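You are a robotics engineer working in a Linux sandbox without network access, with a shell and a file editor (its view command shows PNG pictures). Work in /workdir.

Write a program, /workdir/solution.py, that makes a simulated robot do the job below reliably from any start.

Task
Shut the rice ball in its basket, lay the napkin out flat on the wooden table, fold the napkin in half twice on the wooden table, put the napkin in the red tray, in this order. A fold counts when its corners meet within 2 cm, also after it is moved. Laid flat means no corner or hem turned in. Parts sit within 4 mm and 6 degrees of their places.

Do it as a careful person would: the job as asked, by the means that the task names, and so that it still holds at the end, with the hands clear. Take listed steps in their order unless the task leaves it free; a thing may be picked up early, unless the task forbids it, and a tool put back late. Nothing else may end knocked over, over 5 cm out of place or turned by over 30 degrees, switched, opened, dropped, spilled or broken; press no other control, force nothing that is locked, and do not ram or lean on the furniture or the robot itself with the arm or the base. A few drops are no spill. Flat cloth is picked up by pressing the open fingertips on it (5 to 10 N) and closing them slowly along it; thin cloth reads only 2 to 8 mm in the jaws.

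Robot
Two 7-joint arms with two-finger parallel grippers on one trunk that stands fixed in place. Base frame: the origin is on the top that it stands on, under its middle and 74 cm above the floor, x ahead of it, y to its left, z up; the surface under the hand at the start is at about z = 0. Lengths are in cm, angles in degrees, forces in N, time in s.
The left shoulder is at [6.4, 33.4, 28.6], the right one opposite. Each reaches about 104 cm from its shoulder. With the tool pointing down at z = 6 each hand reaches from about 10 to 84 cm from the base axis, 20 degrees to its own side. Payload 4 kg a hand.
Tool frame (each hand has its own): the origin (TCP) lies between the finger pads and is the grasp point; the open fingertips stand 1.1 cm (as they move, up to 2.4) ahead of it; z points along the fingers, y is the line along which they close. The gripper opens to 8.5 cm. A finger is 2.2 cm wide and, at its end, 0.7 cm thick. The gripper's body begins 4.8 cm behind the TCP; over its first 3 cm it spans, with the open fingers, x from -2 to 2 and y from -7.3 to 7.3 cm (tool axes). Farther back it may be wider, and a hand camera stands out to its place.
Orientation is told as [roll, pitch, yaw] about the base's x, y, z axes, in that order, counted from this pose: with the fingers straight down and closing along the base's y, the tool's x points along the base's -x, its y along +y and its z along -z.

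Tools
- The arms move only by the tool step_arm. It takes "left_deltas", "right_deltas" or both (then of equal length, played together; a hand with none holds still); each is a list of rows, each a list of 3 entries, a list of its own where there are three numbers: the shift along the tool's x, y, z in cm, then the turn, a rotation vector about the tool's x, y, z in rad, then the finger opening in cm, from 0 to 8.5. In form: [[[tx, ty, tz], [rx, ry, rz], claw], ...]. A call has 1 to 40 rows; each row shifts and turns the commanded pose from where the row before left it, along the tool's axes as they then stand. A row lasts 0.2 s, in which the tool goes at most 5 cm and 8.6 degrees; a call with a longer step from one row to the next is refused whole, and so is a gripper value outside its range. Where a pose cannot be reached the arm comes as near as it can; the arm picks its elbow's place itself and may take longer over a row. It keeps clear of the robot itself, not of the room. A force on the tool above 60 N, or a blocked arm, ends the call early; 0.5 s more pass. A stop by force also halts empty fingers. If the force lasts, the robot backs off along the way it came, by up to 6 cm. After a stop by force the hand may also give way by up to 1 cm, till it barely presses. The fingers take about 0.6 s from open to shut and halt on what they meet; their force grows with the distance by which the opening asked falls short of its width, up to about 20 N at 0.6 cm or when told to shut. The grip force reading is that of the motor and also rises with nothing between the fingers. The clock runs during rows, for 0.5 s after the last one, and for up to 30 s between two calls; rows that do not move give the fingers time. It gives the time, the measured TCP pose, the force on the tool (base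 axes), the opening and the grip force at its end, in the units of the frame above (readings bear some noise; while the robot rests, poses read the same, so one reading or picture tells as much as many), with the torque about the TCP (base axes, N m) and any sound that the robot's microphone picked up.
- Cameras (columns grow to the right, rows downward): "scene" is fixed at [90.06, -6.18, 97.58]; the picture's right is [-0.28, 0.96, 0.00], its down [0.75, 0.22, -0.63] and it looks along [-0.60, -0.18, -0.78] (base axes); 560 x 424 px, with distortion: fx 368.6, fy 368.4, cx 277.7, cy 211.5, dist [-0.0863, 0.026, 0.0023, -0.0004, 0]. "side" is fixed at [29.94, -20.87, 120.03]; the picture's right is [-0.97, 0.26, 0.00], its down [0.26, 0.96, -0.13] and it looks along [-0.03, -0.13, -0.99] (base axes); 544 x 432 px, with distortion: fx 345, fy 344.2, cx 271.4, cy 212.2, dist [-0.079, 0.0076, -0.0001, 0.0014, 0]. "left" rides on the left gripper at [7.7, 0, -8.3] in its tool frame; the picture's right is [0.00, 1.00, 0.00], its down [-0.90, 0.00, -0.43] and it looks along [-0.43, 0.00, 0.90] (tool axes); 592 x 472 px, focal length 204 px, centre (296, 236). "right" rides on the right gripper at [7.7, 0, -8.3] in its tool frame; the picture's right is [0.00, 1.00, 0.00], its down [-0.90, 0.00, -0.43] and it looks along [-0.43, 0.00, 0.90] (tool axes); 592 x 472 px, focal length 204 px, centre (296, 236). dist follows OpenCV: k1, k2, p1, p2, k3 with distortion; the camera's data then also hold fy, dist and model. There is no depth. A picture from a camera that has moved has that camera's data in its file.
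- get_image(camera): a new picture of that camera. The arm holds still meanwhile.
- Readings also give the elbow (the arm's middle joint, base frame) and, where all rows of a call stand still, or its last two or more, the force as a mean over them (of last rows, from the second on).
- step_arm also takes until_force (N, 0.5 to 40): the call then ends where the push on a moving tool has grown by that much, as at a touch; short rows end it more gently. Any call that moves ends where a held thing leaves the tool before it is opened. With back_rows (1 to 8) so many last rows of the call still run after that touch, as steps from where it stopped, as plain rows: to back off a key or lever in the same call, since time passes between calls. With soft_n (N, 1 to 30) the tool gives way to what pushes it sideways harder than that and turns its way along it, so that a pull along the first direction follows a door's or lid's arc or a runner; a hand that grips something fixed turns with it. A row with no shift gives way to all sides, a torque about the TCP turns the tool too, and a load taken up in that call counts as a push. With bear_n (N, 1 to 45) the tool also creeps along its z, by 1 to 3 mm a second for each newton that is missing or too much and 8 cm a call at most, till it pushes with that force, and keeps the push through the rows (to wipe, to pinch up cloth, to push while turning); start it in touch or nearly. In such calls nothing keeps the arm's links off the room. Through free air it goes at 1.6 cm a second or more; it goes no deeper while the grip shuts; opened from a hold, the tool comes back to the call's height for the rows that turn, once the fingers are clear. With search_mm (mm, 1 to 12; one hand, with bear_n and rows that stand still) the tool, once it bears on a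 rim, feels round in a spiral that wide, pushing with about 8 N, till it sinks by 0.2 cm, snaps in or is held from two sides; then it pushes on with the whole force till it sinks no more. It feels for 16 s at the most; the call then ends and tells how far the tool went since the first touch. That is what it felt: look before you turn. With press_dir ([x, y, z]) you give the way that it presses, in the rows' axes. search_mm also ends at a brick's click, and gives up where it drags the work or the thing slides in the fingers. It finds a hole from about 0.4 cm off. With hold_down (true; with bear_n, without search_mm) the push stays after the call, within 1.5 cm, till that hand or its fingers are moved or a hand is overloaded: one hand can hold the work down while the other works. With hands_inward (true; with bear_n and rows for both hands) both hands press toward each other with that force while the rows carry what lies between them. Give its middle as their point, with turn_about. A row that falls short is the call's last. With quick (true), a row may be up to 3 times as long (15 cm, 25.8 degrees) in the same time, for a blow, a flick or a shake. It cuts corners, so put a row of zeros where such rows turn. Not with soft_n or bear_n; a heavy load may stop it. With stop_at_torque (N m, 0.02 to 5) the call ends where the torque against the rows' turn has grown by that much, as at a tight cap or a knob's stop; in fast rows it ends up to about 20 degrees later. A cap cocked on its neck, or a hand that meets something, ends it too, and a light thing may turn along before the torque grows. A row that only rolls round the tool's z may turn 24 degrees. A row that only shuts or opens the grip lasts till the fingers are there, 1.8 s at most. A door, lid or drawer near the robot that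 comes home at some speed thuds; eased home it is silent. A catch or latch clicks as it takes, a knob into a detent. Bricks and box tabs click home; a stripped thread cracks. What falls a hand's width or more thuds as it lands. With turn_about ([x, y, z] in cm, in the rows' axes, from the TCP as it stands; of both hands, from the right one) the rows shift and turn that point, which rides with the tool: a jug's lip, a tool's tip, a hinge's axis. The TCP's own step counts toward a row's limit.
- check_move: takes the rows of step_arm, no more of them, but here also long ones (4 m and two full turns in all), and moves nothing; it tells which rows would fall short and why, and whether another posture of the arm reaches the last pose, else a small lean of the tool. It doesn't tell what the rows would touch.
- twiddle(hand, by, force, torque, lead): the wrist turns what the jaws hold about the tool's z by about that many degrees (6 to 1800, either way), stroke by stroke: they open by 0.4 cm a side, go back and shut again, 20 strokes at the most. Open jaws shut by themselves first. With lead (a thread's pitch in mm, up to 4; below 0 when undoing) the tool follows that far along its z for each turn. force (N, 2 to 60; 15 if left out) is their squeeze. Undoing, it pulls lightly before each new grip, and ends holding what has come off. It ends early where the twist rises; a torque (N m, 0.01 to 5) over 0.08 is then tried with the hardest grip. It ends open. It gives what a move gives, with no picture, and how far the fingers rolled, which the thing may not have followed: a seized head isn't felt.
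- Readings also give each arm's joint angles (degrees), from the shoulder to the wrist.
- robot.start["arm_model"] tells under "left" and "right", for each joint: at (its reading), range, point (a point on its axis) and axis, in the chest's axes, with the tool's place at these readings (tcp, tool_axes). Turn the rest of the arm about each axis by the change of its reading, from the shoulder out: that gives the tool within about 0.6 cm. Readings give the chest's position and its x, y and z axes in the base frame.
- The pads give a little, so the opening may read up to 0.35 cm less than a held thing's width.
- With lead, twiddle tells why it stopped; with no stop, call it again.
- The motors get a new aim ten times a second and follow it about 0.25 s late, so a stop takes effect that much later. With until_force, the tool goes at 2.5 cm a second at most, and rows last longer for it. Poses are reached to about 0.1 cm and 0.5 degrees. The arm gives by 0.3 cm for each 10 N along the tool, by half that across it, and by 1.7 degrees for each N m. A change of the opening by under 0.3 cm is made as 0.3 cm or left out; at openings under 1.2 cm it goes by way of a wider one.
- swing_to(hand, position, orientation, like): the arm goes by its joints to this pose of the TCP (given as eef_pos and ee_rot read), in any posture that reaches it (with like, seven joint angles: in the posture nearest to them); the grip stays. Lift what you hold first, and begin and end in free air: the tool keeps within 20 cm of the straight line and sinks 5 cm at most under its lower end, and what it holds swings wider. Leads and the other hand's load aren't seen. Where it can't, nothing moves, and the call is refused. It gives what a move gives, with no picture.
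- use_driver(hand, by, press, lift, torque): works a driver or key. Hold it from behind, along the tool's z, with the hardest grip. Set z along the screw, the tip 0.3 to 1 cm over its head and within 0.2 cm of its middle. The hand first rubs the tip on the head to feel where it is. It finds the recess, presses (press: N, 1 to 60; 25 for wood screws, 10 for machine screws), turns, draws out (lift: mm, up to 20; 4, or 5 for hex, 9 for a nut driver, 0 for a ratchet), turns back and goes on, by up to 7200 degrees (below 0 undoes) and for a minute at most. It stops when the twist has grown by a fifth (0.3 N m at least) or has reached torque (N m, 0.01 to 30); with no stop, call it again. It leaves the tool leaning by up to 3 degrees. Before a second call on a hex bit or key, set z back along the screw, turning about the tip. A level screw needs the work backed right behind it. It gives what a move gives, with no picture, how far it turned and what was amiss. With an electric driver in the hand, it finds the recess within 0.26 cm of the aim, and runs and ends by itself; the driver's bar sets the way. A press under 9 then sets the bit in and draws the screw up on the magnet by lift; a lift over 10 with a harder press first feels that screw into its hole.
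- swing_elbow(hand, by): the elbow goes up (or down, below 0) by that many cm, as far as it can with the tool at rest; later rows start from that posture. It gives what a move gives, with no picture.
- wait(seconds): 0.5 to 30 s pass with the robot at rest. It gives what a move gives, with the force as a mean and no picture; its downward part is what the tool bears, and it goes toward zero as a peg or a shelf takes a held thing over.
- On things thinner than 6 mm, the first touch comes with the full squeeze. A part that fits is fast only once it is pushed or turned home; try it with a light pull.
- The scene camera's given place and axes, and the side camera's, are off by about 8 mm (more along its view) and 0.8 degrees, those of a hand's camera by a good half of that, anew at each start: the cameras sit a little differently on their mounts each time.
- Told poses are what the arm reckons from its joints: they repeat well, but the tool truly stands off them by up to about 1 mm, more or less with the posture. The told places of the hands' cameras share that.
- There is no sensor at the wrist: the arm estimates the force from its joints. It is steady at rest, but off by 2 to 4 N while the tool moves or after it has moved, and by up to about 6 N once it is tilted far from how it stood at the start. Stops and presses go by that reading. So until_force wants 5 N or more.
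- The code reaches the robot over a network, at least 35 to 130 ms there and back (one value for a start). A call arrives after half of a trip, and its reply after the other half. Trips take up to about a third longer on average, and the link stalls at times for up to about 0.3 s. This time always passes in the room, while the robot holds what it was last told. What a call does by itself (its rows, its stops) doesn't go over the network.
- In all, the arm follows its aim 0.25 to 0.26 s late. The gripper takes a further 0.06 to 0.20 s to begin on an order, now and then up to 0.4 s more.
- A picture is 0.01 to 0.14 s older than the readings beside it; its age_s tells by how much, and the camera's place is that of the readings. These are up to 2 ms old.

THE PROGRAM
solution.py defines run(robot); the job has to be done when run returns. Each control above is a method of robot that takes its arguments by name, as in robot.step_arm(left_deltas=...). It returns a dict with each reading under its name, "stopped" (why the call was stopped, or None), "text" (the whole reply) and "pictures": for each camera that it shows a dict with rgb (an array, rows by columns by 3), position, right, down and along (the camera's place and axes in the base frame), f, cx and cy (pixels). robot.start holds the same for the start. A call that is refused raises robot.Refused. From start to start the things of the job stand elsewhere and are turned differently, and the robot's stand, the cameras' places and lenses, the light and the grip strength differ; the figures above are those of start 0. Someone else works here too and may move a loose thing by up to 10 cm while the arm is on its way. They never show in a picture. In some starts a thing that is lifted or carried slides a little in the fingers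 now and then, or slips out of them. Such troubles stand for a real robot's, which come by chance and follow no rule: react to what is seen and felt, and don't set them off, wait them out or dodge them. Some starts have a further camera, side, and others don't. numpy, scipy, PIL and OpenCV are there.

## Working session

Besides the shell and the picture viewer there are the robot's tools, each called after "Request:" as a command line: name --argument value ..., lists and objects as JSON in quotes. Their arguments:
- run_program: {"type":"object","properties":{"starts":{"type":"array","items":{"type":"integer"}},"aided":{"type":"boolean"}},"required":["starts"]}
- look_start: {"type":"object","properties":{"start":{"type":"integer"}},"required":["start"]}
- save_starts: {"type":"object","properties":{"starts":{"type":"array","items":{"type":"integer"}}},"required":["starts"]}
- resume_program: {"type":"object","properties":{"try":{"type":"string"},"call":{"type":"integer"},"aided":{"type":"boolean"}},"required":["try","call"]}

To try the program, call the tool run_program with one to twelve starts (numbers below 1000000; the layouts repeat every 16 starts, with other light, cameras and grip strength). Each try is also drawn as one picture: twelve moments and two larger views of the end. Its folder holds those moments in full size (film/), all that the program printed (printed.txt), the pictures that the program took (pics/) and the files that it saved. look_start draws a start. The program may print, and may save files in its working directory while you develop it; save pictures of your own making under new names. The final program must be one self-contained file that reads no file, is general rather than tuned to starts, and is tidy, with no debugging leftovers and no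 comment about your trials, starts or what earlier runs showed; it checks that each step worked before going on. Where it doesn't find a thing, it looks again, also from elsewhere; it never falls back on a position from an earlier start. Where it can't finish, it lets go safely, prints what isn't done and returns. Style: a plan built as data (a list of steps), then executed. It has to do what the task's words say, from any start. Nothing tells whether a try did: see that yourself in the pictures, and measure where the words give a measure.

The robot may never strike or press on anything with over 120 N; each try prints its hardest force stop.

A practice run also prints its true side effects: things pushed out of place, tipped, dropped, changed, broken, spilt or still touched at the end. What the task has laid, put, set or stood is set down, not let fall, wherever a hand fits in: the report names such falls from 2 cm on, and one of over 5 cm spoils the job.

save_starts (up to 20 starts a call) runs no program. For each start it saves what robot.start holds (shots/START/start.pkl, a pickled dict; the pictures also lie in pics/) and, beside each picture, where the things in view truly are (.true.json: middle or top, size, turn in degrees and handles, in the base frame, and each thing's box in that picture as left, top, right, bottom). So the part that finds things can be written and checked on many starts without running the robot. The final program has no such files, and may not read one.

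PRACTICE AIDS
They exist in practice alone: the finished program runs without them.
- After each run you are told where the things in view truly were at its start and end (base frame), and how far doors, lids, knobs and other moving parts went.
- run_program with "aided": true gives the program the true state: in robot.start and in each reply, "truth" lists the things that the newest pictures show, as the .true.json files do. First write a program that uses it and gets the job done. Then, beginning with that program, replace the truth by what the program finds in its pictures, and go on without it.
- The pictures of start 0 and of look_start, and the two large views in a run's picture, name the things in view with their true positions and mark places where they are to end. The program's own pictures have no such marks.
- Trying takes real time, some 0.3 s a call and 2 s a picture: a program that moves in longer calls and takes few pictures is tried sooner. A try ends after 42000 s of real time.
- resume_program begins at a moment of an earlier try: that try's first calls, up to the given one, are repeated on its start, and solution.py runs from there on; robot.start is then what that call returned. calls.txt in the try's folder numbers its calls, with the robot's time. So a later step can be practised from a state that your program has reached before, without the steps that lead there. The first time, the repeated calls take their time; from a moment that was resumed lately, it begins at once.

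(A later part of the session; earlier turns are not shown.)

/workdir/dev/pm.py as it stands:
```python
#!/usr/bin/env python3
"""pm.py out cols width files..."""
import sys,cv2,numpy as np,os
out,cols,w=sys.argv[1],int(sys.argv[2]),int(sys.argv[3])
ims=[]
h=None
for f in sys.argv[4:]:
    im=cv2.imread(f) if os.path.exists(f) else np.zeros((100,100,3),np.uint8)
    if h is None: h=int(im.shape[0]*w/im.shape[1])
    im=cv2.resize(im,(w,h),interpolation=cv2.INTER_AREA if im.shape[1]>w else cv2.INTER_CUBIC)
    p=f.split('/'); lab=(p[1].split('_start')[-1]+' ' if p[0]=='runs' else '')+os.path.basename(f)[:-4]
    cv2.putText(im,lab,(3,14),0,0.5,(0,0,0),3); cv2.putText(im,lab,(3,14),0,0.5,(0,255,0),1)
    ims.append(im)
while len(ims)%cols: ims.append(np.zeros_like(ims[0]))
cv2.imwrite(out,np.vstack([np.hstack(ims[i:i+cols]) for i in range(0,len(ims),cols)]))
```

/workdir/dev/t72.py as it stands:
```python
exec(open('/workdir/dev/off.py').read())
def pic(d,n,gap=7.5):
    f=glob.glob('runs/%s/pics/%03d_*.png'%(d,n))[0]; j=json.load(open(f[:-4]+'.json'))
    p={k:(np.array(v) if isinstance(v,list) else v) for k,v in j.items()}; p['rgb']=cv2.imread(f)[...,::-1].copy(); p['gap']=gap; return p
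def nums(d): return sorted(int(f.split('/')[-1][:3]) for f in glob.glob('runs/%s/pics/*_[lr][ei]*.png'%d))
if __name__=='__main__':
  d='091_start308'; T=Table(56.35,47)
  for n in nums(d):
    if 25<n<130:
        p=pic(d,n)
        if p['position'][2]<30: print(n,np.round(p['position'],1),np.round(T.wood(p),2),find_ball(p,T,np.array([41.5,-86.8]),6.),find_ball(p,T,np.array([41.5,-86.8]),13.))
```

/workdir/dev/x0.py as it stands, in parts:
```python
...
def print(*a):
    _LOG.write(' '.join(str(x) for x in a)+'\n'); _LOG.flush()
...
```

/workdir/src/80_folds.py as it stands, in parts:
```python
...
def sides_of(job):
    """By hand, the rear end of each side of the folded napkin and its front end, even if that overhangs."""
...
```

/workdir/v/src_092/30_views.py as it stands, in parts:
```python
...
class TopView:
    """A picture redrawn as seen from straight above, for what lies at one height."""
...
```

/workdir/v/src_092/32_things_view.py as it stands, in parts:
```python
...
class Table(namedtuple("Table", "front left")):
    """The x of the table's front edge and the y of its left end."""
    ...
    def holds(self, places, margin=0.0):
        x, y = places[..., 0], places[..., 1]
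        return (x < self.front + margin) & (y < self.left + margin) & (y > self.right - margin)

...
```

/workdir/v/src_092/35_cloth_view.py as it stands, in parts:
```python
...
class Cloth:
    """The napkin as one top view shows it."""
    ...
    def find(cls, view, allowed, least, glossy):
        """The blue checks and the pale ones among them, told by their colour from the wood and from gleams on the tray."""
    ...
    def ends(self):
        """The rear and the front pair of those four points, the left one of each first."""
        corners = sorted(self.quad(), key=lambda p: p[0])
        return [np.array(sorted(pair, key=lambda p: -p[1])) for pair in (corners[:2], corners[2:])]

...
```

```bash
cd /workdir; cat src/70_flatten.py src/90_plan.py
```

```text
# ---------------------------------------------------------------- laying the napkin out

CORNER_DEPTH = 1.3       # how far inside its tip a corner is taken
HEM_STEP = 9.0           # how far from a corner the crumpled napkin is taken by its hem
KINKED = 1.2             # a corner that falls short by no more than this is bent, but not turned in
HAND_ROOM = 19.0         # the least distance between two hands that hold the cloth and turn

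# Turn by turn, how much the corner that is to end on top may seem bent.
TOP_BENDS = (0.25, 0.25, 0.3, 0.4, 0.55, 0.75, 0.75, 0.75, 0.75)

# For a napkin that hangs long, and short: how far the hand has gone and its height, and how far behind it the end then lies.
Trail = namedtuple("Trail", "path behind")
TRAILS = (Trail(((4.5, 35.0), (9.0, 31.0), (25.5, 26.0), (41.5, 14.0), (46.0, 13.0)), 26.0),
          Trail(((4.0, 21.0), (12.0, 15.0), (28.0, 4.0), (32.0, 3.0)), 21.0))


def fetch_from_tray(job):
    """If an attempt that failed has left the napkin on the tray, lays it down beside that; tells whether it lay there."""
    rig, tray = job.rig, job.tray
    if job.layings == 0:
        return False
    job.rest("right")
    picture = job.picture_over("left", np.maximum(tray.middle - (0.0, 8.0), (34.0, -8.0)), 44.0, 180.0)
    cloth = job.cloth_in(picture, tray.middle - (0.0, 8.0), 28.0, 0.5, beside_tray=False)
    if cloth is None or not tray.covers(cloth.outline, 1.0).any():
        return False
    off_rim = tray.covers(cloth.view.grid, -4.0) | ~tray.covers(cloth.view.grid, 4.0)
    spot = cloth.view.grid.reshape(-1, 2)[(cloth.depth * off_rim).argmax()]
    hand, floor = "left" if tray.middle[1] > 12.0 else "right", TRAY_FLOOR if tray.covers(spot) else 0.0
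    start, end = (np.array([job.table.front - 24.0, max(tray.middle[1] - aside, -34.0)]) for aside in (24.0, 42.0))
    grip = {hand: rig.reachable(hand, spot, floor + 0.4, rig.pick_yaw(hand, spot, 0.0, later=[end]))}
    job.rest(OTHER[hand])
    if hover(rig, grip, DEEP.opening, 6.0) and pinch(rig, grip, DEEP):
        path = ((spot, 36.0), (start, 36.0), ((start + end) / 2, 24.0), (end, 3.0))
        rig.go(hand, *[rig.reachable(hand, place, height, grip[hand].yaw, level=False) for place, height in path], speed=3.0)
        job.places["napkin"] = end
    let_go(rig, [hand])
    log('   MARK fetched', spot, own())  #DEV
    return True


def find_napkin(job):
    """Looks at the napkin from straight above it; it is sought all over if need be."""
    for spot in [job.places["napkin"]] + job.lookouts() if "napkin" in job.places else job.lookouts():
        for _ in range(3):
            spot = np.clip(spot, (12.0, job.table.right + 12.0), (job.table.front - 10.0, 5.0))
            cloth = job.view_cloth(spot, 46.0 if spot[1] > -45.0 else 38.0, 26.0)
            if (cloth is None or job.tray.covers(cloth.middle, 8.0)) and fetch_from_tray(job):
                cloth, spot = None, job.places["napkin"]
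            elif cloth is None or dist(cloth.middle, spot) < 7.0:
                break
            else:
                spot = cloth.middle
        if cloth:
            return cloth
    raise Failed("the napkin is not to be seen")


def take_corners(job, corners, way):
    """Squeezes each corner, given by its tip and the way into the cloth, between the fingertips.

    That draws in the hem, so each hand gives way toward the other as it closes. The hands
    are set so that they can go on to lay the cloth forward (way 1) or backward.
    """
    rig, aims = job.rig, {}
    for hand, (tip, inward) in corners.items():
        spot, yaw, side = tip + inward * CORNER_DEPTH, heading(inward), SIDE[hand]
        other = corners[OTHER[hand]][0] if len(corners) > 1 else rig.pose(OTHER[hand]).tips[:2]
        if not job.has_room(spot) or dist(spot, other) < HAND_ROOM:
            return False
        path = [job.work_place + (ahead, side * NAPKIN / 2) for ahead in (-22.0, 22.0)]
        yaw = rig.pick_yaw(hand, spot, yaw, wrap(-side * (90.0 + 45.0 * way) - yaw), path)
        aims[hand] = rig.reachable(hand, spot, 0.0, yaw)
    for within in (1.5, 2.5):
        hover(rig, aims, CORNER.opening, 10.0)
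        grips = dict(aims)
        for hand, (tip, _) in corners.items():
            cloth = job.cloth_below(hand)
            corner = cloth and cloth.corner_at(tip, within)
            log('   CORNER', hand, tip, corner and (corner.tip - tip) * 10)  #DEV
            if corner:
                grips[hand] = aims[hand].shifted(corner.tip - tip)
            elif cloth is None or np.linalg.norm(cloth.outline - tip, axis=1).min() > 2.0:
                return False
        left, right = ((grips.get(h) or rig.pose(h)).tips[:2] for h in HANDS)
        give = unit(right - left) * 0.75 * (CORNER_DEPTH + FINGER_WIDTH / 2)
        if pinch(rig, grips, CORNER, {"left": give, "right": -give}):
            return True
        let_go(rig, grips)
    return False


def lay_curtain(job, way):
    """Lets the napkin hang from the hem between the hands and lays it down, forward (way 1) or backward.

    Backward, it is drawn up over the table's front edge, which combs out corners that are turned under.
    """
    pair = Pair(job.rig, left=-45.0 * way, right=45.0 * way)
    end = job.work_place + (way * (NAPKIN / 2 - 1.0), 0.0)
    run = NAPKIN + 4.5 if way > 0 else job.table.front + 5.0 - end[0]
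    pair.hang(end - (way * run, 0.0), NAPKIN + 0.5, -90.0, min(pair.width, 28.0))
    pair.tighten(NAPKIN - 1.8)
    if way > 0:
        pair.lay(way, run)
    else:
        pair.follow(way, ((1.0, 28.0), (13.0, 25.0), (26.0, 16.0), (run - 1.5, 2.5), (run, 0.3)))


def corner_grip(cloth, point):
    """The tip and the way into the cloth at a corner of the outline, true or not."""
    corner = cloth.corner_at(point)
    if corner:
        return corner.tip, unit(corner.u + corner.v)
    near = cloth.mask & (np.linalg.norm(cloth.view.grid - point, axis=-1) < 5.0)
    return point, unit(cloth.view.grid[near].mean(0) - point)


def lift_by_hem(job):
    """Takes the napkin by a hem, a little way from its best corner; gives whether that hem is blue, or None."""
    rig, cloth = job.rig, job.cloth
    line, choices = cloth.outline, []
    for corner in cloth.corners:
        at = np.linalg.norm(line - corner.tip, axis=1).argmin()
        for sense, hem, blue in ((1, corner.u, corner.blue[0]), (-1, corner.v, corner.blue[1])):
            middle, along = fit_line(line[(at + sense * (int(10 * HEM_STEP) + np.arange(-25, 25))) % len(line)])
            straight = (middle - corner.tip) @ hem - 2 * abs(cross(hem, middle - corner.tip)) + 5 * along @ hem
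            inward = left_of(along) * sense
            spot = middle + inward * 1.8
            if job.has_room(spot):
                choices.append((60 * corner.match + straight, spot, inward, blue))
    if not choices:
        free = [spot for spot in cloth.view.grid[cloth.depth > 1.5][::20] if job.has_room(spot)]
        if not free:
            raise Failed("the napkin lies where no hand can take it")
        choices = [(0.0, min(free, key=lambda spot: dist(spot, job.work_place)), toward(90.0), 0)]
    _, spot, inward, blue = max(choices, key=lambda choice: choice[0])
    grip = rig.reachable("right", spot, 0.0, rig.pick_yaw("right", spot, heading(inward)))
    log('   Q', spot, 'blue', blue)  #DEV
    hover(rig, {"right": grip}, DEEP.opening, 6.0)
    return blue if pinch(rig, {"right": grip}, DEEP) else None


def trail_napkin(job, trail):
    """Lets the napkin hang from the right hand and trails it over the table; gives where its end should lie."""
    rig, held = job.rig, job.rig.pose("right")
    job.rest("left")
    arm, start = rig.arms["right"], job.work_place + (-3.0, 15.0)
    arc = [arm.base + 28.0 * toward(bearing) for bearing in np.arange(arm.bearing(held.p), 10.0, 35.0)]
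    places = arc or [held.p[:2]]
    yaws = np.linspace(held.yaw, 180.0, len(places) + 1)
    rig.go("right", held.shifted(z=17.0), *[pose(p, 50.0, yaw) for p, yaw in zip(places, yaws)],
           tip_pose(start, 43.0, 180.0), speed=4.5)
    rig.raise_elbow("right")
    nap('hang')  #DEV
    rig.go("right", *[tip_pose(start - (0.0, gone), height, 180.0) for gone, height in trail.path], speed=3.0)
    job.places["napkin"] = start - (0.0, trail.path[-1][0] - trail.behind / 2)
    return start - (0.0, trail.path[-1][0] - trail.behind)


def untangle(job):
    """Opens a crumpled napkin.

    Hung from a hem near one corner, its lowest point is the opposite corner. Stretched
    between the two and laid down, it shows a third corner, next to the second one.
    """
    rig = job.rig
    blue = lift_by_hem(job)
    if blue is None:
        return
    for trail in TRAILS:
        end = trail_napkin(job, trail)
        if not holding(rig, ["right"]):
            return
        cloth = job.cloth_in(job.picture_over("left", end, 30.0, 90.0), end, 22.0)
        if cloth:
            break
    else:
        return
    held = rig.pose("right").tips[:2]
    far = max(cloth.outline, key=lambda point: dist(point, held))
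    corner = next((c for c in cloth.corners if dist(c.tip, held) > dist(far, held) - 5.0), None)
    way = 1
    if corner and corner.blue[0] != corner.blue[1]:
        hem, other = (corner.u, corner.v) if corner.blue[0] != blue else (corner.v, corner.u)
        way = 1 if hem[0] < other[0] else -1
    log('   A', corner and corner.match, corner and corner.blue, 'way', way)  #DEV
    if not take_corners(job, {"left": corner_grip(cloth, corner.tip if corner else far)}, -way):
        return
    pair, run = Pair(rig, left=0.0), 31.0
    pair.hang(job.work_place + (-way * run / 2, 0.0), 30.0, -90.0, min(pair.width, 36.0))
    pair.tighten(42.0)
    pair.lay(way, run, 1.5)
    let_go(rig, ["right"])
    job.places["napkin"] = job.work_place
    cloth = job.cloth_in(job.picture_over("right", job.work_place - (0.0, 7.0), 38.0), job.work_place, 26.0)
    if cloth is None or not holding(rig, ["left"]):
        return
    held = rig.pose("left").tips[:2]
    free = [c for c in cloth.corners if 22.0 < dist(c.tip, held) < 37.0 and min((held - c.tip) * (way, 1)) > 10.0]
    log('   D', [(round(c.match, 2), c.blue) for c in free])  #DEV
    if free and take_corners(job, {"right": corner_grip(cloth, free[0].tip)}, -way):
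        lay_curtain(job, -way)


def best_hem(job):
    """The side of the outline whose ends look most like true corners, by the hand that is to take each end."""
    cloth, choices = job.cloth, []
    quad, weave = cloth.quad(), Weave(cloth)
    matches = [corner.match if corner else 0.2 for corner in map(cloth.corner_at, quad)]
    if weave.whole:
        matches = [min(max(match, 0.6), 1.2 - 0.6 * weave.shortfall(end)) for match, end in zip(matches, quad)]
    for i in range(4):
        for left, right, combed in ((i, i - 1, False), (i - 1, i, True)):
            length = dist(quad[left], quad[right])
            lengthwise = abs(unit(quad[left] - quad[right])[0])
            free = all(job.has_room(quad[k] + unit(cloth.middle - quad[k]) * CORNER_DEPTH) for k in (left, right))
            if 22.0 < length < NAPKIN + 2.5 and quad[left][1] > quad[right][1] - 12.0 and free:
                worth = 2 * min(matches[left], matches[right]) + matches[left] + matches[right]
                choices.append((worth + 0.15 * min(length, NAPKIN - 0.5) + (0.5 * combed - 0.2) * lengthwise, left, right))
    log('   HEMS', np.array(matches) * 10, quad, choices and max(choices))  #DEV
    return dict(zip(HANDS, quad[list(max(choices)[1:])])) if choices else None


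def lay_again(job, ends):
    """Takes the napkin by the ends of a hem and lays it down anew, so that the rest is brushed out."""
    way = 1 if cross(ends["right"] - ends["left"], job.cloth.middle - ends["left"]) < 0 else -1
    if take_corners(job, {hand: corner_grip(job.cloth, end) for hand, end in ends.items()}, way):
        job.places["napkin"] = job.work_place
        lay_curtain(job, way)


def smooth(job):
    """Draws the open napkin a little way by its front or rear hem, which pulls out ridges and ripples."""
    way = -1 if job.cloth.middle[0] > job.work_place[0] - 1.0 else 1
    left, right = job.cloth.ends()[way > 0]
    ahead = left_of(unit(right - left)) * way
    spots = {"left": left + unit(right - left) * 5.0, "right": right + unit(left - right) * 5.0}
    stroke(job.rig, {hand: spot - 2.8 * ahead for hand, spot in spots.items()}, 3.0 * ahead)
    return True


def brush(job, tip, out):
    """Brushes a corner that is turned in back to its place at tip, with one fingertip of a leaning hand, and presses it."""
    rig, hand, opening = job.rig, "left" if tip[1] > job.work_place[1] else "right", 6.0
    job.rest(OTHER[hand])
    for lean in range(20, 37, 2):
        end = pose(tip - out, 0.0, rig.pick_yaw(hand, tip, heading(out) + 90.0), lean * out)
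        ahead = end.axes[:, 1] * np.sign(end.axes[:2, 1] @ out)
        end = end._replace(p=end.p - end.axes[:, 2] * SHUT_TIP + ahead * (opening / 2 + FINGER_THICKNESS))
        if not rig.arms[hand].cramped(end):
            break
    grip = {hand: end.shifted(-5.5 * out, 0.3)}
    if job.has_room(tip - out) and hover(rig, grip, opening):
        rig.fingers(grip, [opening] * 5, bear_n=4.0 + touch_down(rig, grip, opening)[hand])
        end = end.at_height(rig.pose(hand).p[2] + 0.35)
        rig.go(hand, end.shifted(-5.5 * out), end, speed=1.0)
        rig.go(hand, end.shifted(z=-0.8))
        log('   MARK brushed', hand, tip, lean, own(), rig.force(hand))  #DEV
        rig.rise([hand], 6.0)
    job.rest("left")


def brush_corners(job):
    """Brushes out those corners of the open napkin that are turned in; tells whether there were any."""
    weave = Weave(job.cloth)
    ends = [end for end in job.cloth.quad() if weave.whole and KINKED < weave.shortfall(end) < 3.5]
    for end in ends:
        tip = weave.on_table(weave.middle + np.sign(weave.on_cloth(end) - weave.middle) * NAPKIN / 2)
        brush(job, tip, unit(tip - job.cloth.middle))
    return bool(ends)


def tidy_up(job):
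    """Lets go of the napkin and, if it lies open, smooths it; tells whether it then lies flat.

    Much handling leaves kinks that nothing takes out, so it comes to allow for hems that stand up a little.
    """
    kinks = np.clip(0.1 * (job.layings - 6), 0.0, 0.7)
    drop_cloth(job.rig)
    find_napkin(job)
    flat_note(job, 0.9)  #DEV
    for least, tidy, within in ((0.9, smooth, 0.9), (0.97, smooth, KINKED), (0.97, brush_corners, KINKED)):
        if job.cloth.area < least * NAPKIN ** 2 or dist(job.cloth.middle, job.work_place) > 7.0 or not tidy(job):
            break
        weave = Weave(find_napkin(job))
        flat_note(job, within)  #DEV
        if job.cloth.area > 0.96 * NAPKIN ** 2 and weave.spread_out(within + kinks, 0.9 + kinks):
            job.phase = weave.middle
            return True
    return False


def lay_out(job):
    """One more attempt at opening the napkin, by the way that fits how it lies; a turn now and then offers other hems."""
    if job.cloth is None:
        find_napkin(job)
    job.layings += 1
    half_open = job.cloth.area > (0.6 if job.layings % 3 else 0.8) * NAPKIN ** 2
    ends = best_hem(job) if half_open and dist(job.cloth.middle, job.work_place) < 14.0 else None
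    if job.layings % 4 == 0 and 0.85 < job.cloth.area / NAPKIN ** 2 < 0.97 and dist(job.cloth.middle, job.work_place) < 7.0:
        turn_flat(job)
    elif ends:
        lay_again(job, ends)
    else:
        untangle(job)
    return tidy_up(job)


def corner_near(job, mark):
    """In cloth coordinates, the top layer's corner near a mark; the flat napkin showed how its corners lie to the checks."""
    return mark + wrap(job.phase - mark, 2 * CHECK)


def corner_shows(job, picture, tip, signs, floor=0.0):
    """Whether a close picture shows that a corner of the top layer is not turned in."""
    cloth = job.cloth_in(picture, tip, 12.0, floor + 0.4, beside_tray=not floor, least=12.0)
    weave = cloth and Weave(cloth)
    return bool(weave and len(weave.marks) >= 4 and weave.corner_whole(corner_near(job, weave.on_cloth(tip)), signs))


def corner_bend(job, signs):
    """How far a corner of the flat napkin is bent.

    Bent down, it falls short of its place. Bent up, it seems to reach farther out when seen from farther inside.
    """
    weave, out, sights = Weave(job.cloth), unit(signs), []
    tip = weave.on_table(weave.middle + np.multiply(signs, NAPKIN / 2))
    for inside, height in ((0.0, 29.0), (18.0, 18.0)):
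        picture = job.picture_over("right", tip - inside * out, height, 270.0 - 45.0 * signs[0])
        cloth = job.cloth_in(picture, tip, 9.0, least=12.0)
        if cloth is None:
            return np.inf
        sights.append(((cloth.outline @ out).max(), (tip - picture["position"][:2]) @ out / picture["position"][2]))
    reach, slope = np.subtract(*sights)
    log('   MARK height', signs, float(reach / slope), float(slope), corner_truth(tip))  #DEV
    return max(reach / slope, weave.shortfall(tip) - 0.3)


def turn_flat(job):
    """Turns the flat napkin clockwise by a quarter, with a hand near each of two opposite corners, dodging the tray."""
    rig, weave, ways = job.rig, Weave(job.cloth), {}
    rear, front = weave.on_table(weave.middle + np.array([[-11.0, 11.0], [11.0, -11.0]]))
    middle, line = (rear + front) / 2, heading(front - rear)
    for hand in HANDS:
        shares = np.linspace(0.0, 1.0, 10)
        lines = line + (-135.0 - line) * shares
        spots = [middle + (job.work_place - middle) * share - np.sin(np.pi * share) * np.array([2.0, 4.5])
                 - SIDE[hand] * toward(now) * (dist(rear, front) / 2 + 0.3 * share) for share, now in zip(shares, lines)]
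        yaw = rig.pick_yaw(hand, spots[0], line, lines[-1] - line, spots[-1:])
        ways[hand] = [rig.reachable(hand, spot, 0.0, yaw + now - line) for spot, now in zip(spots, lines)]
    if hover(rig, {h: way[0] for h, way in ways.items()}, 8.0):
        draw_along(rig, ways, 8.0)
    job.places["napkin"] = job.work_place


def choose_lower_half(job):
    """The right half is to go under the left one; while its corners are bent and might be tucked in, the napkin is turned.

    Its rear corner will not be seen again. The blue and the white corner are stiff enough to lie out even when bent.
    """
    for limit in TOP_BENDS:
        stiff = np.prod(wrap(job.phase, 2 * CHECK)) > 0
        log('   MARK stiff', stiff, int(np.argmin(own()[:, 0] + own()[:, 1])))  #DEV
        if corner_bend(job, (1, -1)) < limit and corner_bend(job, (-1, -1)) < (1.3 if stiff else 0.15):
            return True
        turn_flat(job)
        if not tidy_up(job):
            break
    return False


# ---------------------------------------------------------------- the plan

def empty_hands(job):
    rig = job.rig
    if rig.gap("right") > max(1.5, rig.asked["right"] + 0.05):
        set_down(rig, "right")
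    drop_cloth(rig)
    return True


def rest_hands(job):
    return job.rig.travel_all({hand: job.rest_pose(hand) for hand in HANDS})


# A step's act tells whether it was seen to work. If not, the plan goes back to the step named
# as back, or tries the same one again, unless the step has failed as often as it may.
Step = namedtuple("Step", "name act tries back", defaults=[None])

CLEAR_TRAY = "see that the tray is empty"
LAY_OUT = "lay the napkin out flat"
TO_EDGE = "slide the napkin's end over the table's edge"
TRAY_BACK = Step("slide the tray back", return_tray, 2)
HANDS_CLEAR = Step("take the hands clear", rest_hands, 2)
PLAN = [
    Step("find the table's edges and the tray", look_about, 2),
    Step("put the rice ball in the basket", put_ball_in_basket, 6),
    Step("put the lid on the basket", shut_basket, 6),
    Step(CLEAR_TRAY, clear_tray, 10),
    Step("slide the tray aside", make_room, 3),
    Step(LAY_OUT, lay_out, 60),
    Step("see that the corners that will go under lie flat", choose_lower_half, 20, LAY_OUT),
    Step("fold the napkin in half", fold_once, 10, LAY_OUT),
    Step(TO_EDGE, slide_to_edge, 8, LAY_OUT),
    Step("fold the napkin in half again", fold_again, 8, TO_EDGE),
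    Step("check both folds", check_folds, 12, CLEAR_TRAY),
    Step("turn the napkin's open side to the front", turn_square, 8, CLEAR_TRAY),
    Step("slide that side over the table's edge", square_to_edge, 6, CLEAR_TRAY),
    Step("bring the tray", bring_tray, 3),
    Step("put the napkin in the tray", put_in_tray, 7, CLEAR_TRAY),
    TRAY_BACK,
    HANDS_CLEAR,
]
RETREAT = [Step("set down what the hands hold", empty_hands, 1), TRAY_BACK, HANDS_CLEAR]


def execute(job, plan):
    """Works through the plan; gives what stopped it and the names of the steps that are not done."""
    names, left, index = [step.name for step in plan], [step.tries for step in plan], 0
    while index < len(plan):
        step = plan[index]
        try:
            worked = step.act(job)
        except (Failed, job.rig.robot.Refused) as trouble:
            log('FAILED', trouble)  #DEV
            return trouble, names[index:]
        log('STEP', step.act.__name__, worked, 't=%.0f' % job.rig.state['time_s'], 'call', job.rig.robot.n)  #DEV
        worked = verdict(job, step, worked)  #DEV
        if job.rig.state['time_s'] > V.get('tmax', 900) and step.act in (lay_out, clear_tray): return 'dev', names[index:index + 1]  #DEV
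        if worked:
            index += 1
            continue
        print("Not yet: %s." % step.name)
        left[index] -= 1
        if not left[index]:
            return "no try is left", names[index:]
        index = names.index(step.back or step.name)
    return None, []


def run(robot):
    robot = Spy(robot); log('LAYOUT', layout() if 'rice basket' in TRUTH else None)  #DEV
    job = Job(robot)
    trouble, undone = execute(job, PLAN)
    if undone:
        undone = [name for name in undone if name not in (step.name for step in RETREAT)]
        for step in RETREAT:
            undone += execute(job, [step])[1]
    print("Not done (%s): %s." % (trouble, "; ".join(undone)) if undone else "The job is done.")
    log('END', 't=%.0f' % job.rig.state['time_s'], 'real', _time.time() - robot.t0)  #DEV
```

```bash
cd /workdir; cat runs/094_start376/printed.txt | cut -c1-150 | awk '{print}' | uniq -c | head -90; cat dev/t91.py
```

```text
      3 Not yet: lay the napkin out flat.
      1 Not yet: slide the napkin's end over the table's edge.
     33 Not yet: lay the napkin out flat.
      1 Not yet: check both folds.
      1 Not yet: see that the corners that will go under lie flat.
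      1 Not yet: check both folds.
      6 Not yet: lay the napkin out flat.
      1 Not yet: see that the corners that will go under lie flat.
      2 Not yet: lay the napkin out flat.
      1 Not yet: turn the napkin's open side to the front.
      2 Not yet: lay the napkin out flat.
      1 Not yet: check both folds.
      3 Not yet: lay the napkin out flat.
      1 The job is done.
"""all downward napkin views of an unaided try: t91.py run_start from to [minheight]"""
exec(open('/workdir/dev/t72.py').read().split("if __name__")[0])
from multiprocessing import Pool
d=sys.argv[1]; a,b=int(sys.argv[2]),int(sys.argv[3]); hmin=float(sys.argv[4]) if len(sys.argv)>4 else 29.5
T=Table(56.35,47)
def work(n):
    p=pic(d,n,2.0)
    if p['position'][2]<hmin or not glob.glob('runs/%s/pics/%03d_right.png'%(d,n)): return None
    view=TopView(p,p['position'][:2],26.,.1); al=T.holds(view.grid,-.1)&(view.grid[...,1]<14.3)&(np.linalg.norm(view.grid-(6.4,-33.4),axis=-1)>7)
    c=Cloth.find(view,al,60.,~al)
    cv2.imwrite('v/chk/%s_%04d.png'%(d[-3:],n),np.clip(view.rgb,0,255).astype(np.uint8)[...,::-1])
    return '%d:h%.0f:a%.2f'%(n,p['position'][2],c.area/1225 if c else 0)
if __name__=='__main__':
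    ns=sorted(int(f.split('/')[-1].split('_')[0]) for f in glob.glob('runs/%s/pics/*_right.png'%d))
    print(' '.join(r for r in Pool(4).map(work,[n for n in ns if a<=n<=b]) if r))
```

```bash
cd /workdir; ls runs/094_start376/pics | wc -l; wc -l runs/094_start376/calls.txt; time python3 dev/t91.py 094_start376 0 5000 44
```

```text
1298
3746 runs/094_start376/calls.txt
0:h107:a0.00 15:h44:a0.00 20:h44:a0.00 27:h44:a0.20 91:h46:a0.00 143:h46:a0.38 145:h46:a0.38 163:h46:a0.26 206:h46:a0.73 227:h46:a0.97 234:h46:a0.99 304:h46:a0.27 306:h46:a0.26 336:h46:a0.30 338:h46:a0.30 373:h46:a0.19 375:h46:a0.19 405:h46:a0.47 407:h46:a0.47 447:h46:a0.77 465:h46:a0.75 483:h46:a0.73 512:h46:a0.47 514:h46:a0.47 554:h46:a0.76 569:h46:a0.76 598:h46:a0.52 600:h46:a0.52 629:h46:a0.51 631:h46:a0.51 670:h46:a0.53 710:h46:a0.36 712:h46:a0.36 743:h46:a0.45 745:h46:a0.45 774:h46:a0.37 776:h46:a0.38 815:h46:a0.32 817:h46:a0.32 857:h46:a0.44 859:h46:a0.44 888:h46:a0.40 890:h46:a0.40 919:h46:a0.37 921:h46:a0.36 949:h46:a0.25 951:h46:a0.25 980:h46:a0.57 982:h46:a0.57 1011:h46:a0.24 1013:h46:a0.24 1057:h46:a0.39 1085:h46:a0.35 1087:h46:a0.35 1121:h46:a0.31 1123:h46:a0.30 1151:h46:a0.23 1153:h46:a0.23 1187:h46:a0.19 1189:h46:a0.19 1223:h46:a0.19 1225:h46:a0.19 1268:h46:a0.41 1297:h46:a0.31 1299:h46:a0.32 1346:h46:a0.33 1348:h46:a0.34 1386:h46:a0.63 1404:h46:a0.92 1411:h46:a0.96 1418:h46:a0.97 1429:h46:a0.96 1439:h46:a0.97 1456:h46:a0.96 1466:h46:a0.97 1489:h46:a0.96 1499:h46:a0.97 1516:h46:a0.97 1526:h46:a0.98 1535:h46:a0.99 1550:h46:a0.95 1557:h46:a0.98 1574:h46:a0.98 1584:h46:a0.97 1593:h46:a0.99 1613:h46:a0.97 1624:h46:a0.98 1717:h46:a0.26 1755:h46:a0.95 1765:h46:a0.97 1783:h46:a0.97 1794:h46:a0.97 1811:h46:a0.97 1820:h46:a0.98 1838:h46:a0.98 1848:h46:a0.98 1870:h46:a0.98 1881:h46:a0.99 1899:h46:a0.99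 1909:h46:a0.99 1927:h46:a0.98 1937:h46:a0.99 1954:h46:a0.99 1964:h46:a0.98 1987:h46:a0.98 1997:h46:a0.99 2014:h46:a1.00 2024:h46:a0.99 2026:h46:a0.99 2035:h46:a0.99 2051:h46:a0.98 2061:h46:a0.99 2079:h46:a0.99 2089:h46:a0.99 2111:h46:a0.98 2121:h46:a1.00 2139:h46:a1.00 2149:h46:a0.99 2166:h46:a0.98 2177:h46:a1.00 2251:h46:a0.26 2272:h46:a0.19 2294:h46:a0.19 2347:h46:a0.31 2349:h46:a0.31 2377:h46:a0.34 2379:h46:a0.34 2420:h46:a0.87 2436:h46:a0.85 2454:h46:a0.89 2464:h46:a0.96 2471:h46:a0.97 2487:h46:a0.96 2497:h46:a0.98 2506:h46:a0.98 2523:h46:a0.97 2532:h46:a0.98 2549:h46:a0.98 2559:h46:a0.98 2568:h46:a0.98 2584:h46:a0.99 2600:h46:a0.98 2610:h46:a0.99 2619:h46:a0.99 2635:h46:a0.99 2644:h46:a0.99 2667:h46:a0.96 2677:h46:a0.99 2694:h46:a0.98 2704:h46:a0.98 2713:h46:a0.98 2733:h46:a0.98 2743:h46:a0.99 2752:h46:a0.99 2772:h46:a0.99 2781:h46:a0.99 2804:h46:a0.51 2806:h46:a0.51 2845:h46:a0.92 2852:h46:a0.94 2869:h46:a0.95 2876:h46:a0.98 2887:h46:a0.98 2894:h46:a0.98 2917:h46:a0.97 2927:h46:a0.99 2945:h46:a0.98 2955:h46:a0.98 2972:h46:a0.95 2982:h46:a0.98 2999:h46:a0.98 3009:h46:a0.97 3031:h46:a0.96 3041:h46:a0.98 3133:h46:a0.26 3166:h46:a0.22 3168:h46:a0.22 3196:h46:a0.67 3211:h46:a0.96 3218:h46:a0.99 3236:h46:a0.99 3245:h46:a0.98 3263:h46:a0.98 3273:h46:a0.99 3290:h46:a0.99 3300:h46:a0.98 3322:h46:a0.98 3332:h46:a0.99 3349:h46:a1.00 3358:h46:a0.99 3380:h46:a0.98 3390:h46:a0.99 3487:h46:a0.26 3526:h46:a0.28 3528:h46:a0.28 3573:h46:a0.79 3591:h46:a0.92 3598:h46:a0.94 3621:h46:a0.98 3628:h46:a0.99 3639:h46:a0.98 3649:h46:a1.00 3666:h46:a1.00 3676:h46:a1.00 3694:h46:a0.99 3704:h46:a0.99
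real	0m11.059s
user	0m18.906s
sys	0m2.100s
```

```bash
cd /workdir; f=""; for n in 234 304 336 373 405 447 465 483 512 554 569 598 629 670 710 743 774 815 857 888 919 949 980 1011 1057 1085 1121 1151 1187 1223 1268 1297 1346 1386 1404 1411; do f="$f v/chk/376_$(printf %04d $n).png"; done; python3 dev/pm.py v/m.png 9 210 $f; cat dev/t72.py | head -30
```

```text
exec(open('/workdir/dev/off.py').read())
def pic(d,n,gap=7.5):
    f=glob.glob('runs/%s/pics/%03d_*.png'%(d,n))[0]; j=json.load(open(f[:-4]+'.json'))
    p={k:(np.array(v) if isinstance(v,list) else v) for k,v in j.items()}; p['rgb']=cv2.imread(f)[...,::-1].copy(); p['gap']=gap; return p
def nums(d): return sorted(int(f.split('/')[-1][:3]) for f in glob.glob('runs/%s/pics/*_[lr][ei]*.png'%d))
if __name__=='__main__':
  d='091_start308'; T=Table(56.35,47)
  for n in nums(d):
    if 25<n<130:
        p=pic(d,n)
        if p['position'][2]<30: print(n,np.round(p['position'],1),np.round(T.wood(p),2),find_ball(p,T,np.array([41.5,-86.8]),6.),find_ball(p,T,np.array([41.5,-86.8]),13.))
```

View /workdir/v/m.png

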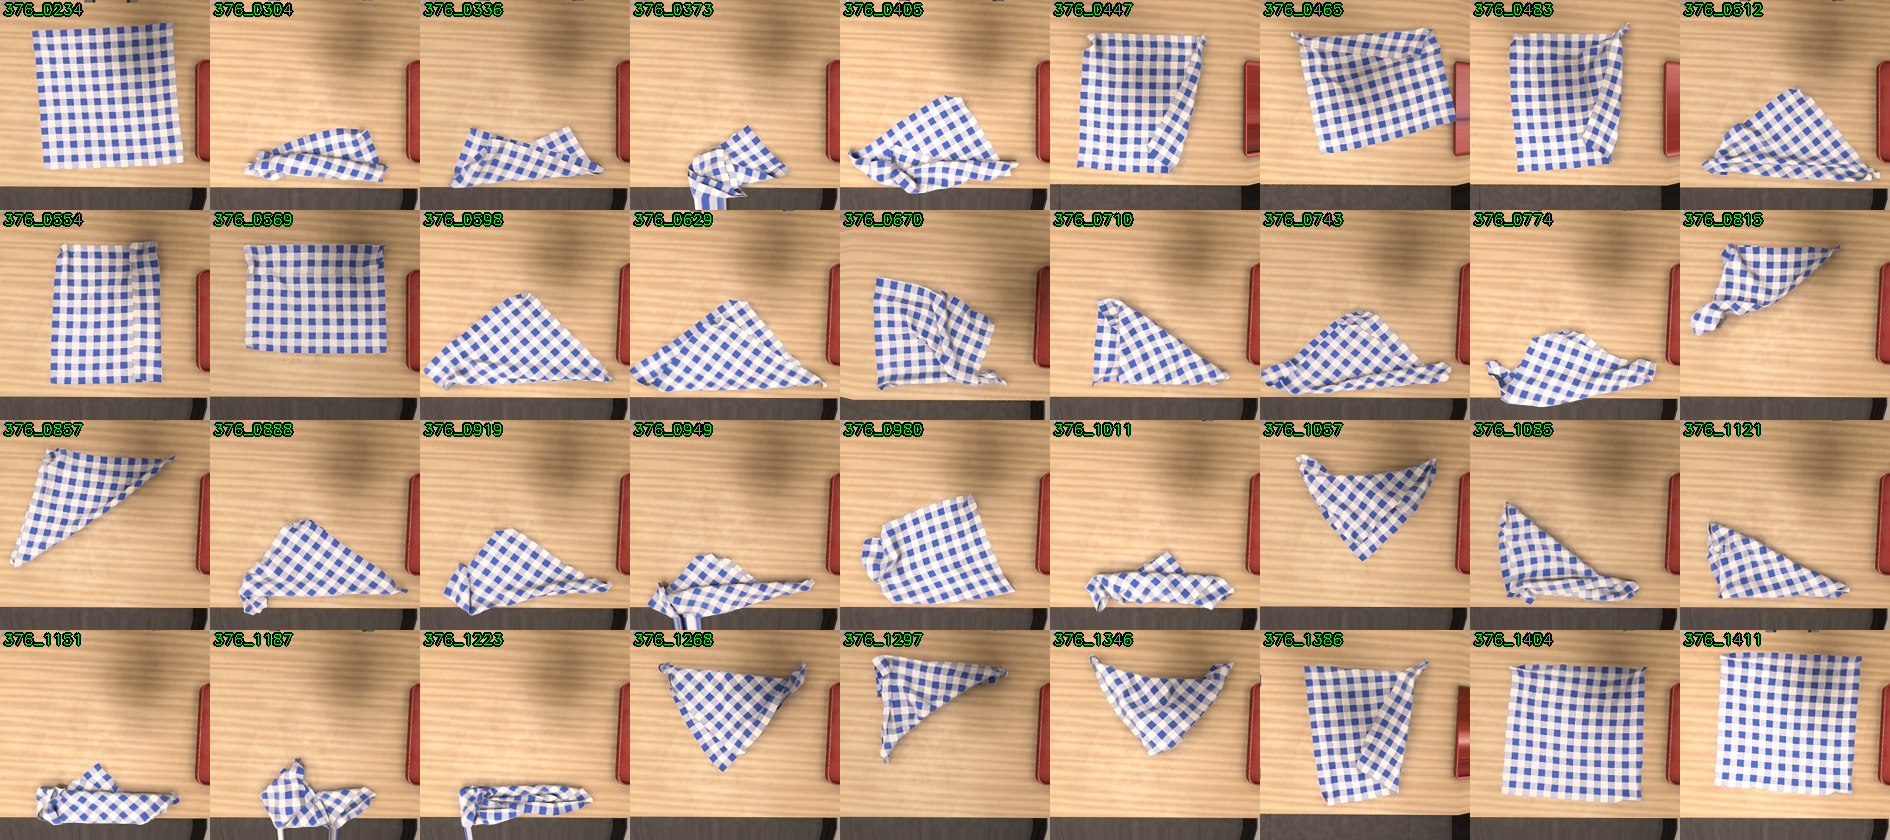

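```bash
cd /workdir; python3 dev/t91.py 094_start376 235 303 29; ls runs/094_start376/pics | awk -F_ '$1>234 && $1<304' | tr '\n' ' '; cat dev/off.py; cat src/60_job.py | sed -n 1,95p
```

```text
236:h29:a0.55 243:h29:a0.55 270:h32:a0.50 300:h38:a0.26
236_right.json 236_right.png 238_right.json 238_right.png 243_right.json 243_right.png 245_right.json 245_right.png 250_left.json 250_left.png 251_right.json 251_right.png 258_left.json 258_left.png 259_right.json 259_right.png 270_right.json 270_right.png 272_right.json 272_right.png 274_right.json 274_right.png 285_left.json 285_left.png 287_left.json 287_left.png 300_right.json 300_right.png """offline helpers: exec the built solution; iterate logged views"""
import re,glob,json,os,sys
os.chdir('/workdir')
import subprocess
_src=''.join(open(f).read() for f in sorted(glob.glob('src/*.py')))
_src='\n'.join(l for l in _src.split('\n') if not l.rstrip().endswith('#DEV'))
exec(_src); exec(open('dev/draw.py').read())
def events(d):
    """yields (kind, line, last picture file, mounts)"""
    cal={'left':[],'right':[]}; pic=None
    for l in open(d+'/log.txt'):
        m=re.match(r'   CAL (\w+) (\[.*\])',l)
        if m: cal[m[1]].append(np.array(eval(m[2]))/10)
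        m=re.match(r'#(\d+) pic (\w+)',l)
        if m: pic=(d+'/p%03d_%s.png'%(int(m[1]),m[2]),m[2])
        yield l,pic,cal
def picture_of(pic,cal):
    p,truth,st=load(pic[0]); h=pic[1]
    if h in cal:
        p=dict(remounted(p,np.mean(cal[h][-2:],0) if cal[h] else np.zeros(3)),gap=st[h+'_finger_gap'])
    return p,truth,st
def cloth_of(p,truth,half=26.,z=.1,centre=None,tray=True,least=60.):
    tb=truth['wooden table']['top']; table=Table(tb[0]+39.85,tb[1]+69.5)
    view=TopView(p,truth['napkin']['centre'][:2] if centre is None else centre,half,z); al=table.holds(view.grid,-.1)
    for b in ((6.4,33.4),(6.4,-33.4)): al&=np.linalg.norm(view.grid-b,axis=-1)>7
    tr=Tray(np.array(truth['red tray']['centre'][:2]),truth['red tray']['yaw']).covers(view.grid,.7)
    return Cloth.find(view,al&~tr if tray else al,least,tr)


# ---------------------------------------------------------------- looking about

class Job:
    """The robot, and what it has found out about the things on the table."""

    def __init__(self, robot):
        self.rig = Rig(robot)
        self.table = self.tray = self.tray_home = self.cloth = self.lengths = self.phase = None
        self.places = {}
        self.layings = self.foldings = 0

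    def picture_over(self, hand, xy, height, yaw=None, lean=5.0):
        self.rig.travel(hand, self.rig.look_pose(hand, xy, height, yaw, lean))
        return self.rig.picture(hand)

    def rest_pose(self, hand):
        """A place at the hand's own side, out of the other's way and view."""
        xy = (37.0, 27.0 if hand == "left" else -36.0)
        return pose(xy, 24.0, self.rig.free_yaw(hand, xy))

    def rest(self, hand):
        if dist(self.rig.pose(hand).p, self.rest_pose(hand).p) > 2.0:
            self.rig.travel(hand, self.rest_pose(hand))

    def lookouts(self):
        """Two rounds of spots from above which the right hand's camera sees all of the table; the nearest first."""
        corner, here = np.array([self.table.front, self.table.right]), self.rig.pose("right").p[:2]
        rounds = (((-13.0, 14.0), (-38.0, 18.0), (-20.0, 48.0), (-20.0, 82.0)),
                  ((-8.0, 30.0), (-25.0, 8.0), (-30.0, 34.0), (-12.0, 64.0)))
        return [spot for spots in rounds for spot in sorted(corner + spots, key=lambda at: dist(at, here))]

    def cloth_in(self, picture, centre, half, z=0.1, beside_tray=True, least=60.0):
        view = TopView(picture, centre, half, z)
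        allowed = self.table.holds(view.grid, -0.1)
        for arm in self.rig.arms.values():
            allowed &= np.linalg.norm(view.grid - arm.base, axis=-1) > 7.0
        tray = self.tray.covers(view.grid, 0.7)
        cloth = Cloth.find(view, allowed & ~tray if beside_tray else allowed, least, tray)
        show(cloth)  #DEV
        return cloth

    def view_cloth(self, centre, height, half, z=0.1, hand="right", yaw=None, **options):
        """Looks down on the napkin with one hand's camera, the other hand being out of the way."""
        rig = self.rig
        above = rig.look_pose(hand, centre, height, rig.free_yaw(hand, centre, 90) if yaw is None else yaw)
        rig.travel_all({OTHER[hand]: self.rest_pose(OTHER[hand]), hand: above})
        self.cloth = self.cloth_in(rig.picture(hand), centre, half, z, **options)
        if self.cloth:
            self.places["napkin"] = self.cloth.middle
        return self.cloth

    def cloth_below(self, hand, z=0.1):
        """The part of the napkin around the place that the hand hovers over."""
        return self.cloth_in(self.rig.picture(hand), self.rig.pose(hand).tips, 11.0, z, least=12.0)

    def has_room(self, spot):
        """Whether the open jaws can be pressed on the table there."""
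        return bool(self.table.holds(spot, -0.3) and spot[1] > self.table.right + 9.0 and not self.tray.covers(spot, 4.0)
                    and all(dist(spot, arm.base) > 13.0 for arm in self.rig.arms.values())
                    and dist(spot, self.places.get("basket", (np.inf, 0.0))) > 12.0)

    @property
    def tray_place(self):
        """Where the tray stands while the napkin is worked on: in front of the left arm."""
        return np.array([self.table.front - 19.0, min(27.5, self.table.left - TRAY / 2 - 2.0)])

    @property
    def work_place(self):
        """The middle of the clear part of the table, where the napkin is laid out."""
        return np.array([self.table.front - 20.5, self.tray_place[1] - 34.5])


def calibrate(rig, hand):
    """Finds how the hand's camera sits on its mount, from two pictures that agree."""
    found, spot = [], rig.arms[hand].base + (26.0, -8.0)
    for shift, z in ((0.0, 13.0), (3.0, 15.0), (0.0, 18.0), (6.0, 17.0), (3.0, 22.0)):
        rig.travel(hand, pose(spot + (shift, 0.0), z, 90.0), gap=8.5)
        error = mount_error(rig.picture(hand), rig.pose(hand), rig.gap(hand))
        log('   CAL', hand, None if error is None else np.round(error * 10))  #DEV
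        if error is not None:
            agreeing = [e for e in found if dist(e, error) < 0.15]
            if agreeing:
                rig.mounts[hand] += (agreeing[0] + error) / 2
                return
            found.append(error)
    if found:
        rig.mounts[hand] += np.median(found, axis=0)


def look_about(job):
    """Calibrates both hand cameras and finds the table's edges and the tray."""
    for hand in HANDS:
        calibrate(job.rig, hand)
```

```bash
cd /workdir; cat > dev/t92.py <<'EOF'
exec(open('/workdir/dev/t72.py').read().split("if __name__")[0])
T=Table(56.35,47)
for d,n in (('094_start376',270),):
    p=pic(d,n,2.0)
    view=TopView(p,np.array([35.85,-10.5]),25.,.2); al=T.holds(view.grid,-.1)&(view.grid[...,1]<14.3)
    c=Cloth.find(view,al,60.,~al)
    print(c.ends(), c.area)
    class J: pass
    j=J(); j.cloth=c; r,f=c.ends(); j.lengths=np.linalg.norm(f-r,axis=1); print(j.lengths, sides_of(j))
EOF
python3 dev/t92.py; python3 dev/pm.py v/m.png 3 520 v/chk/376_0270.png runs/094_start376/pics/272_right.png runs/094_start376/pics/274_right.png; sed -n 255,290p runs/094_start376/calls.txt | cut -c1-140
```

```text
[array([[ 17.29553487,  -2.03120809],
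       [ 17.00987102, -19.35118436]]), array([[ 52.3393867 ,  -2.56250182],
       [ 50.96271458, -19.36300901]])] 614.1000000000001
[35.04787903 33.95284563] {'left': (array([17.29553487, -2.03120809]), array([52.34221701, -2.32085414])), 'right': (array([ 17.00987102, -19.35118436]), array([ 50.96167937, -19.61658176]))}
255 511.8 s step_arm
256 514.2 s step_arm
257 514.3 s get_image
258 516.4 s step_arm
259 517.9 s step_arm
260 520.2 s step_arm
261 520.2 s get_image
262 522.7 s step_arm
263 522.8 s get_image
264 526.2 s step_arm
265 527.9 s step_arm
266 529.5 s step_arm
267 536.7 s step_arm
268 537.5 s step_arm
269 538.6 s step_arm
270 542.4 s step_arm
271 548.1 s step_arm
272 550.6 s step_arm
273 550.7 s get_image
274 552.4 s step_arm
275 552.4 s get_image
276 554.4 s step_arm
277 556.0 s step_arm
278 559.1 s step_arm
279 559.9 s step_arm
280 561.0 s step_arm
281 564.6 s step_arm
282 568.8 s step_arm
283 572.8 s step_arm
284 575.0 s step_arm
285 576.5 s step_arm
286 579.0 s step_arm
287 579.0 s get_image
288 580.7 s step_arm
289 582.3 s step_arm
290 584.3 s step_arm
```

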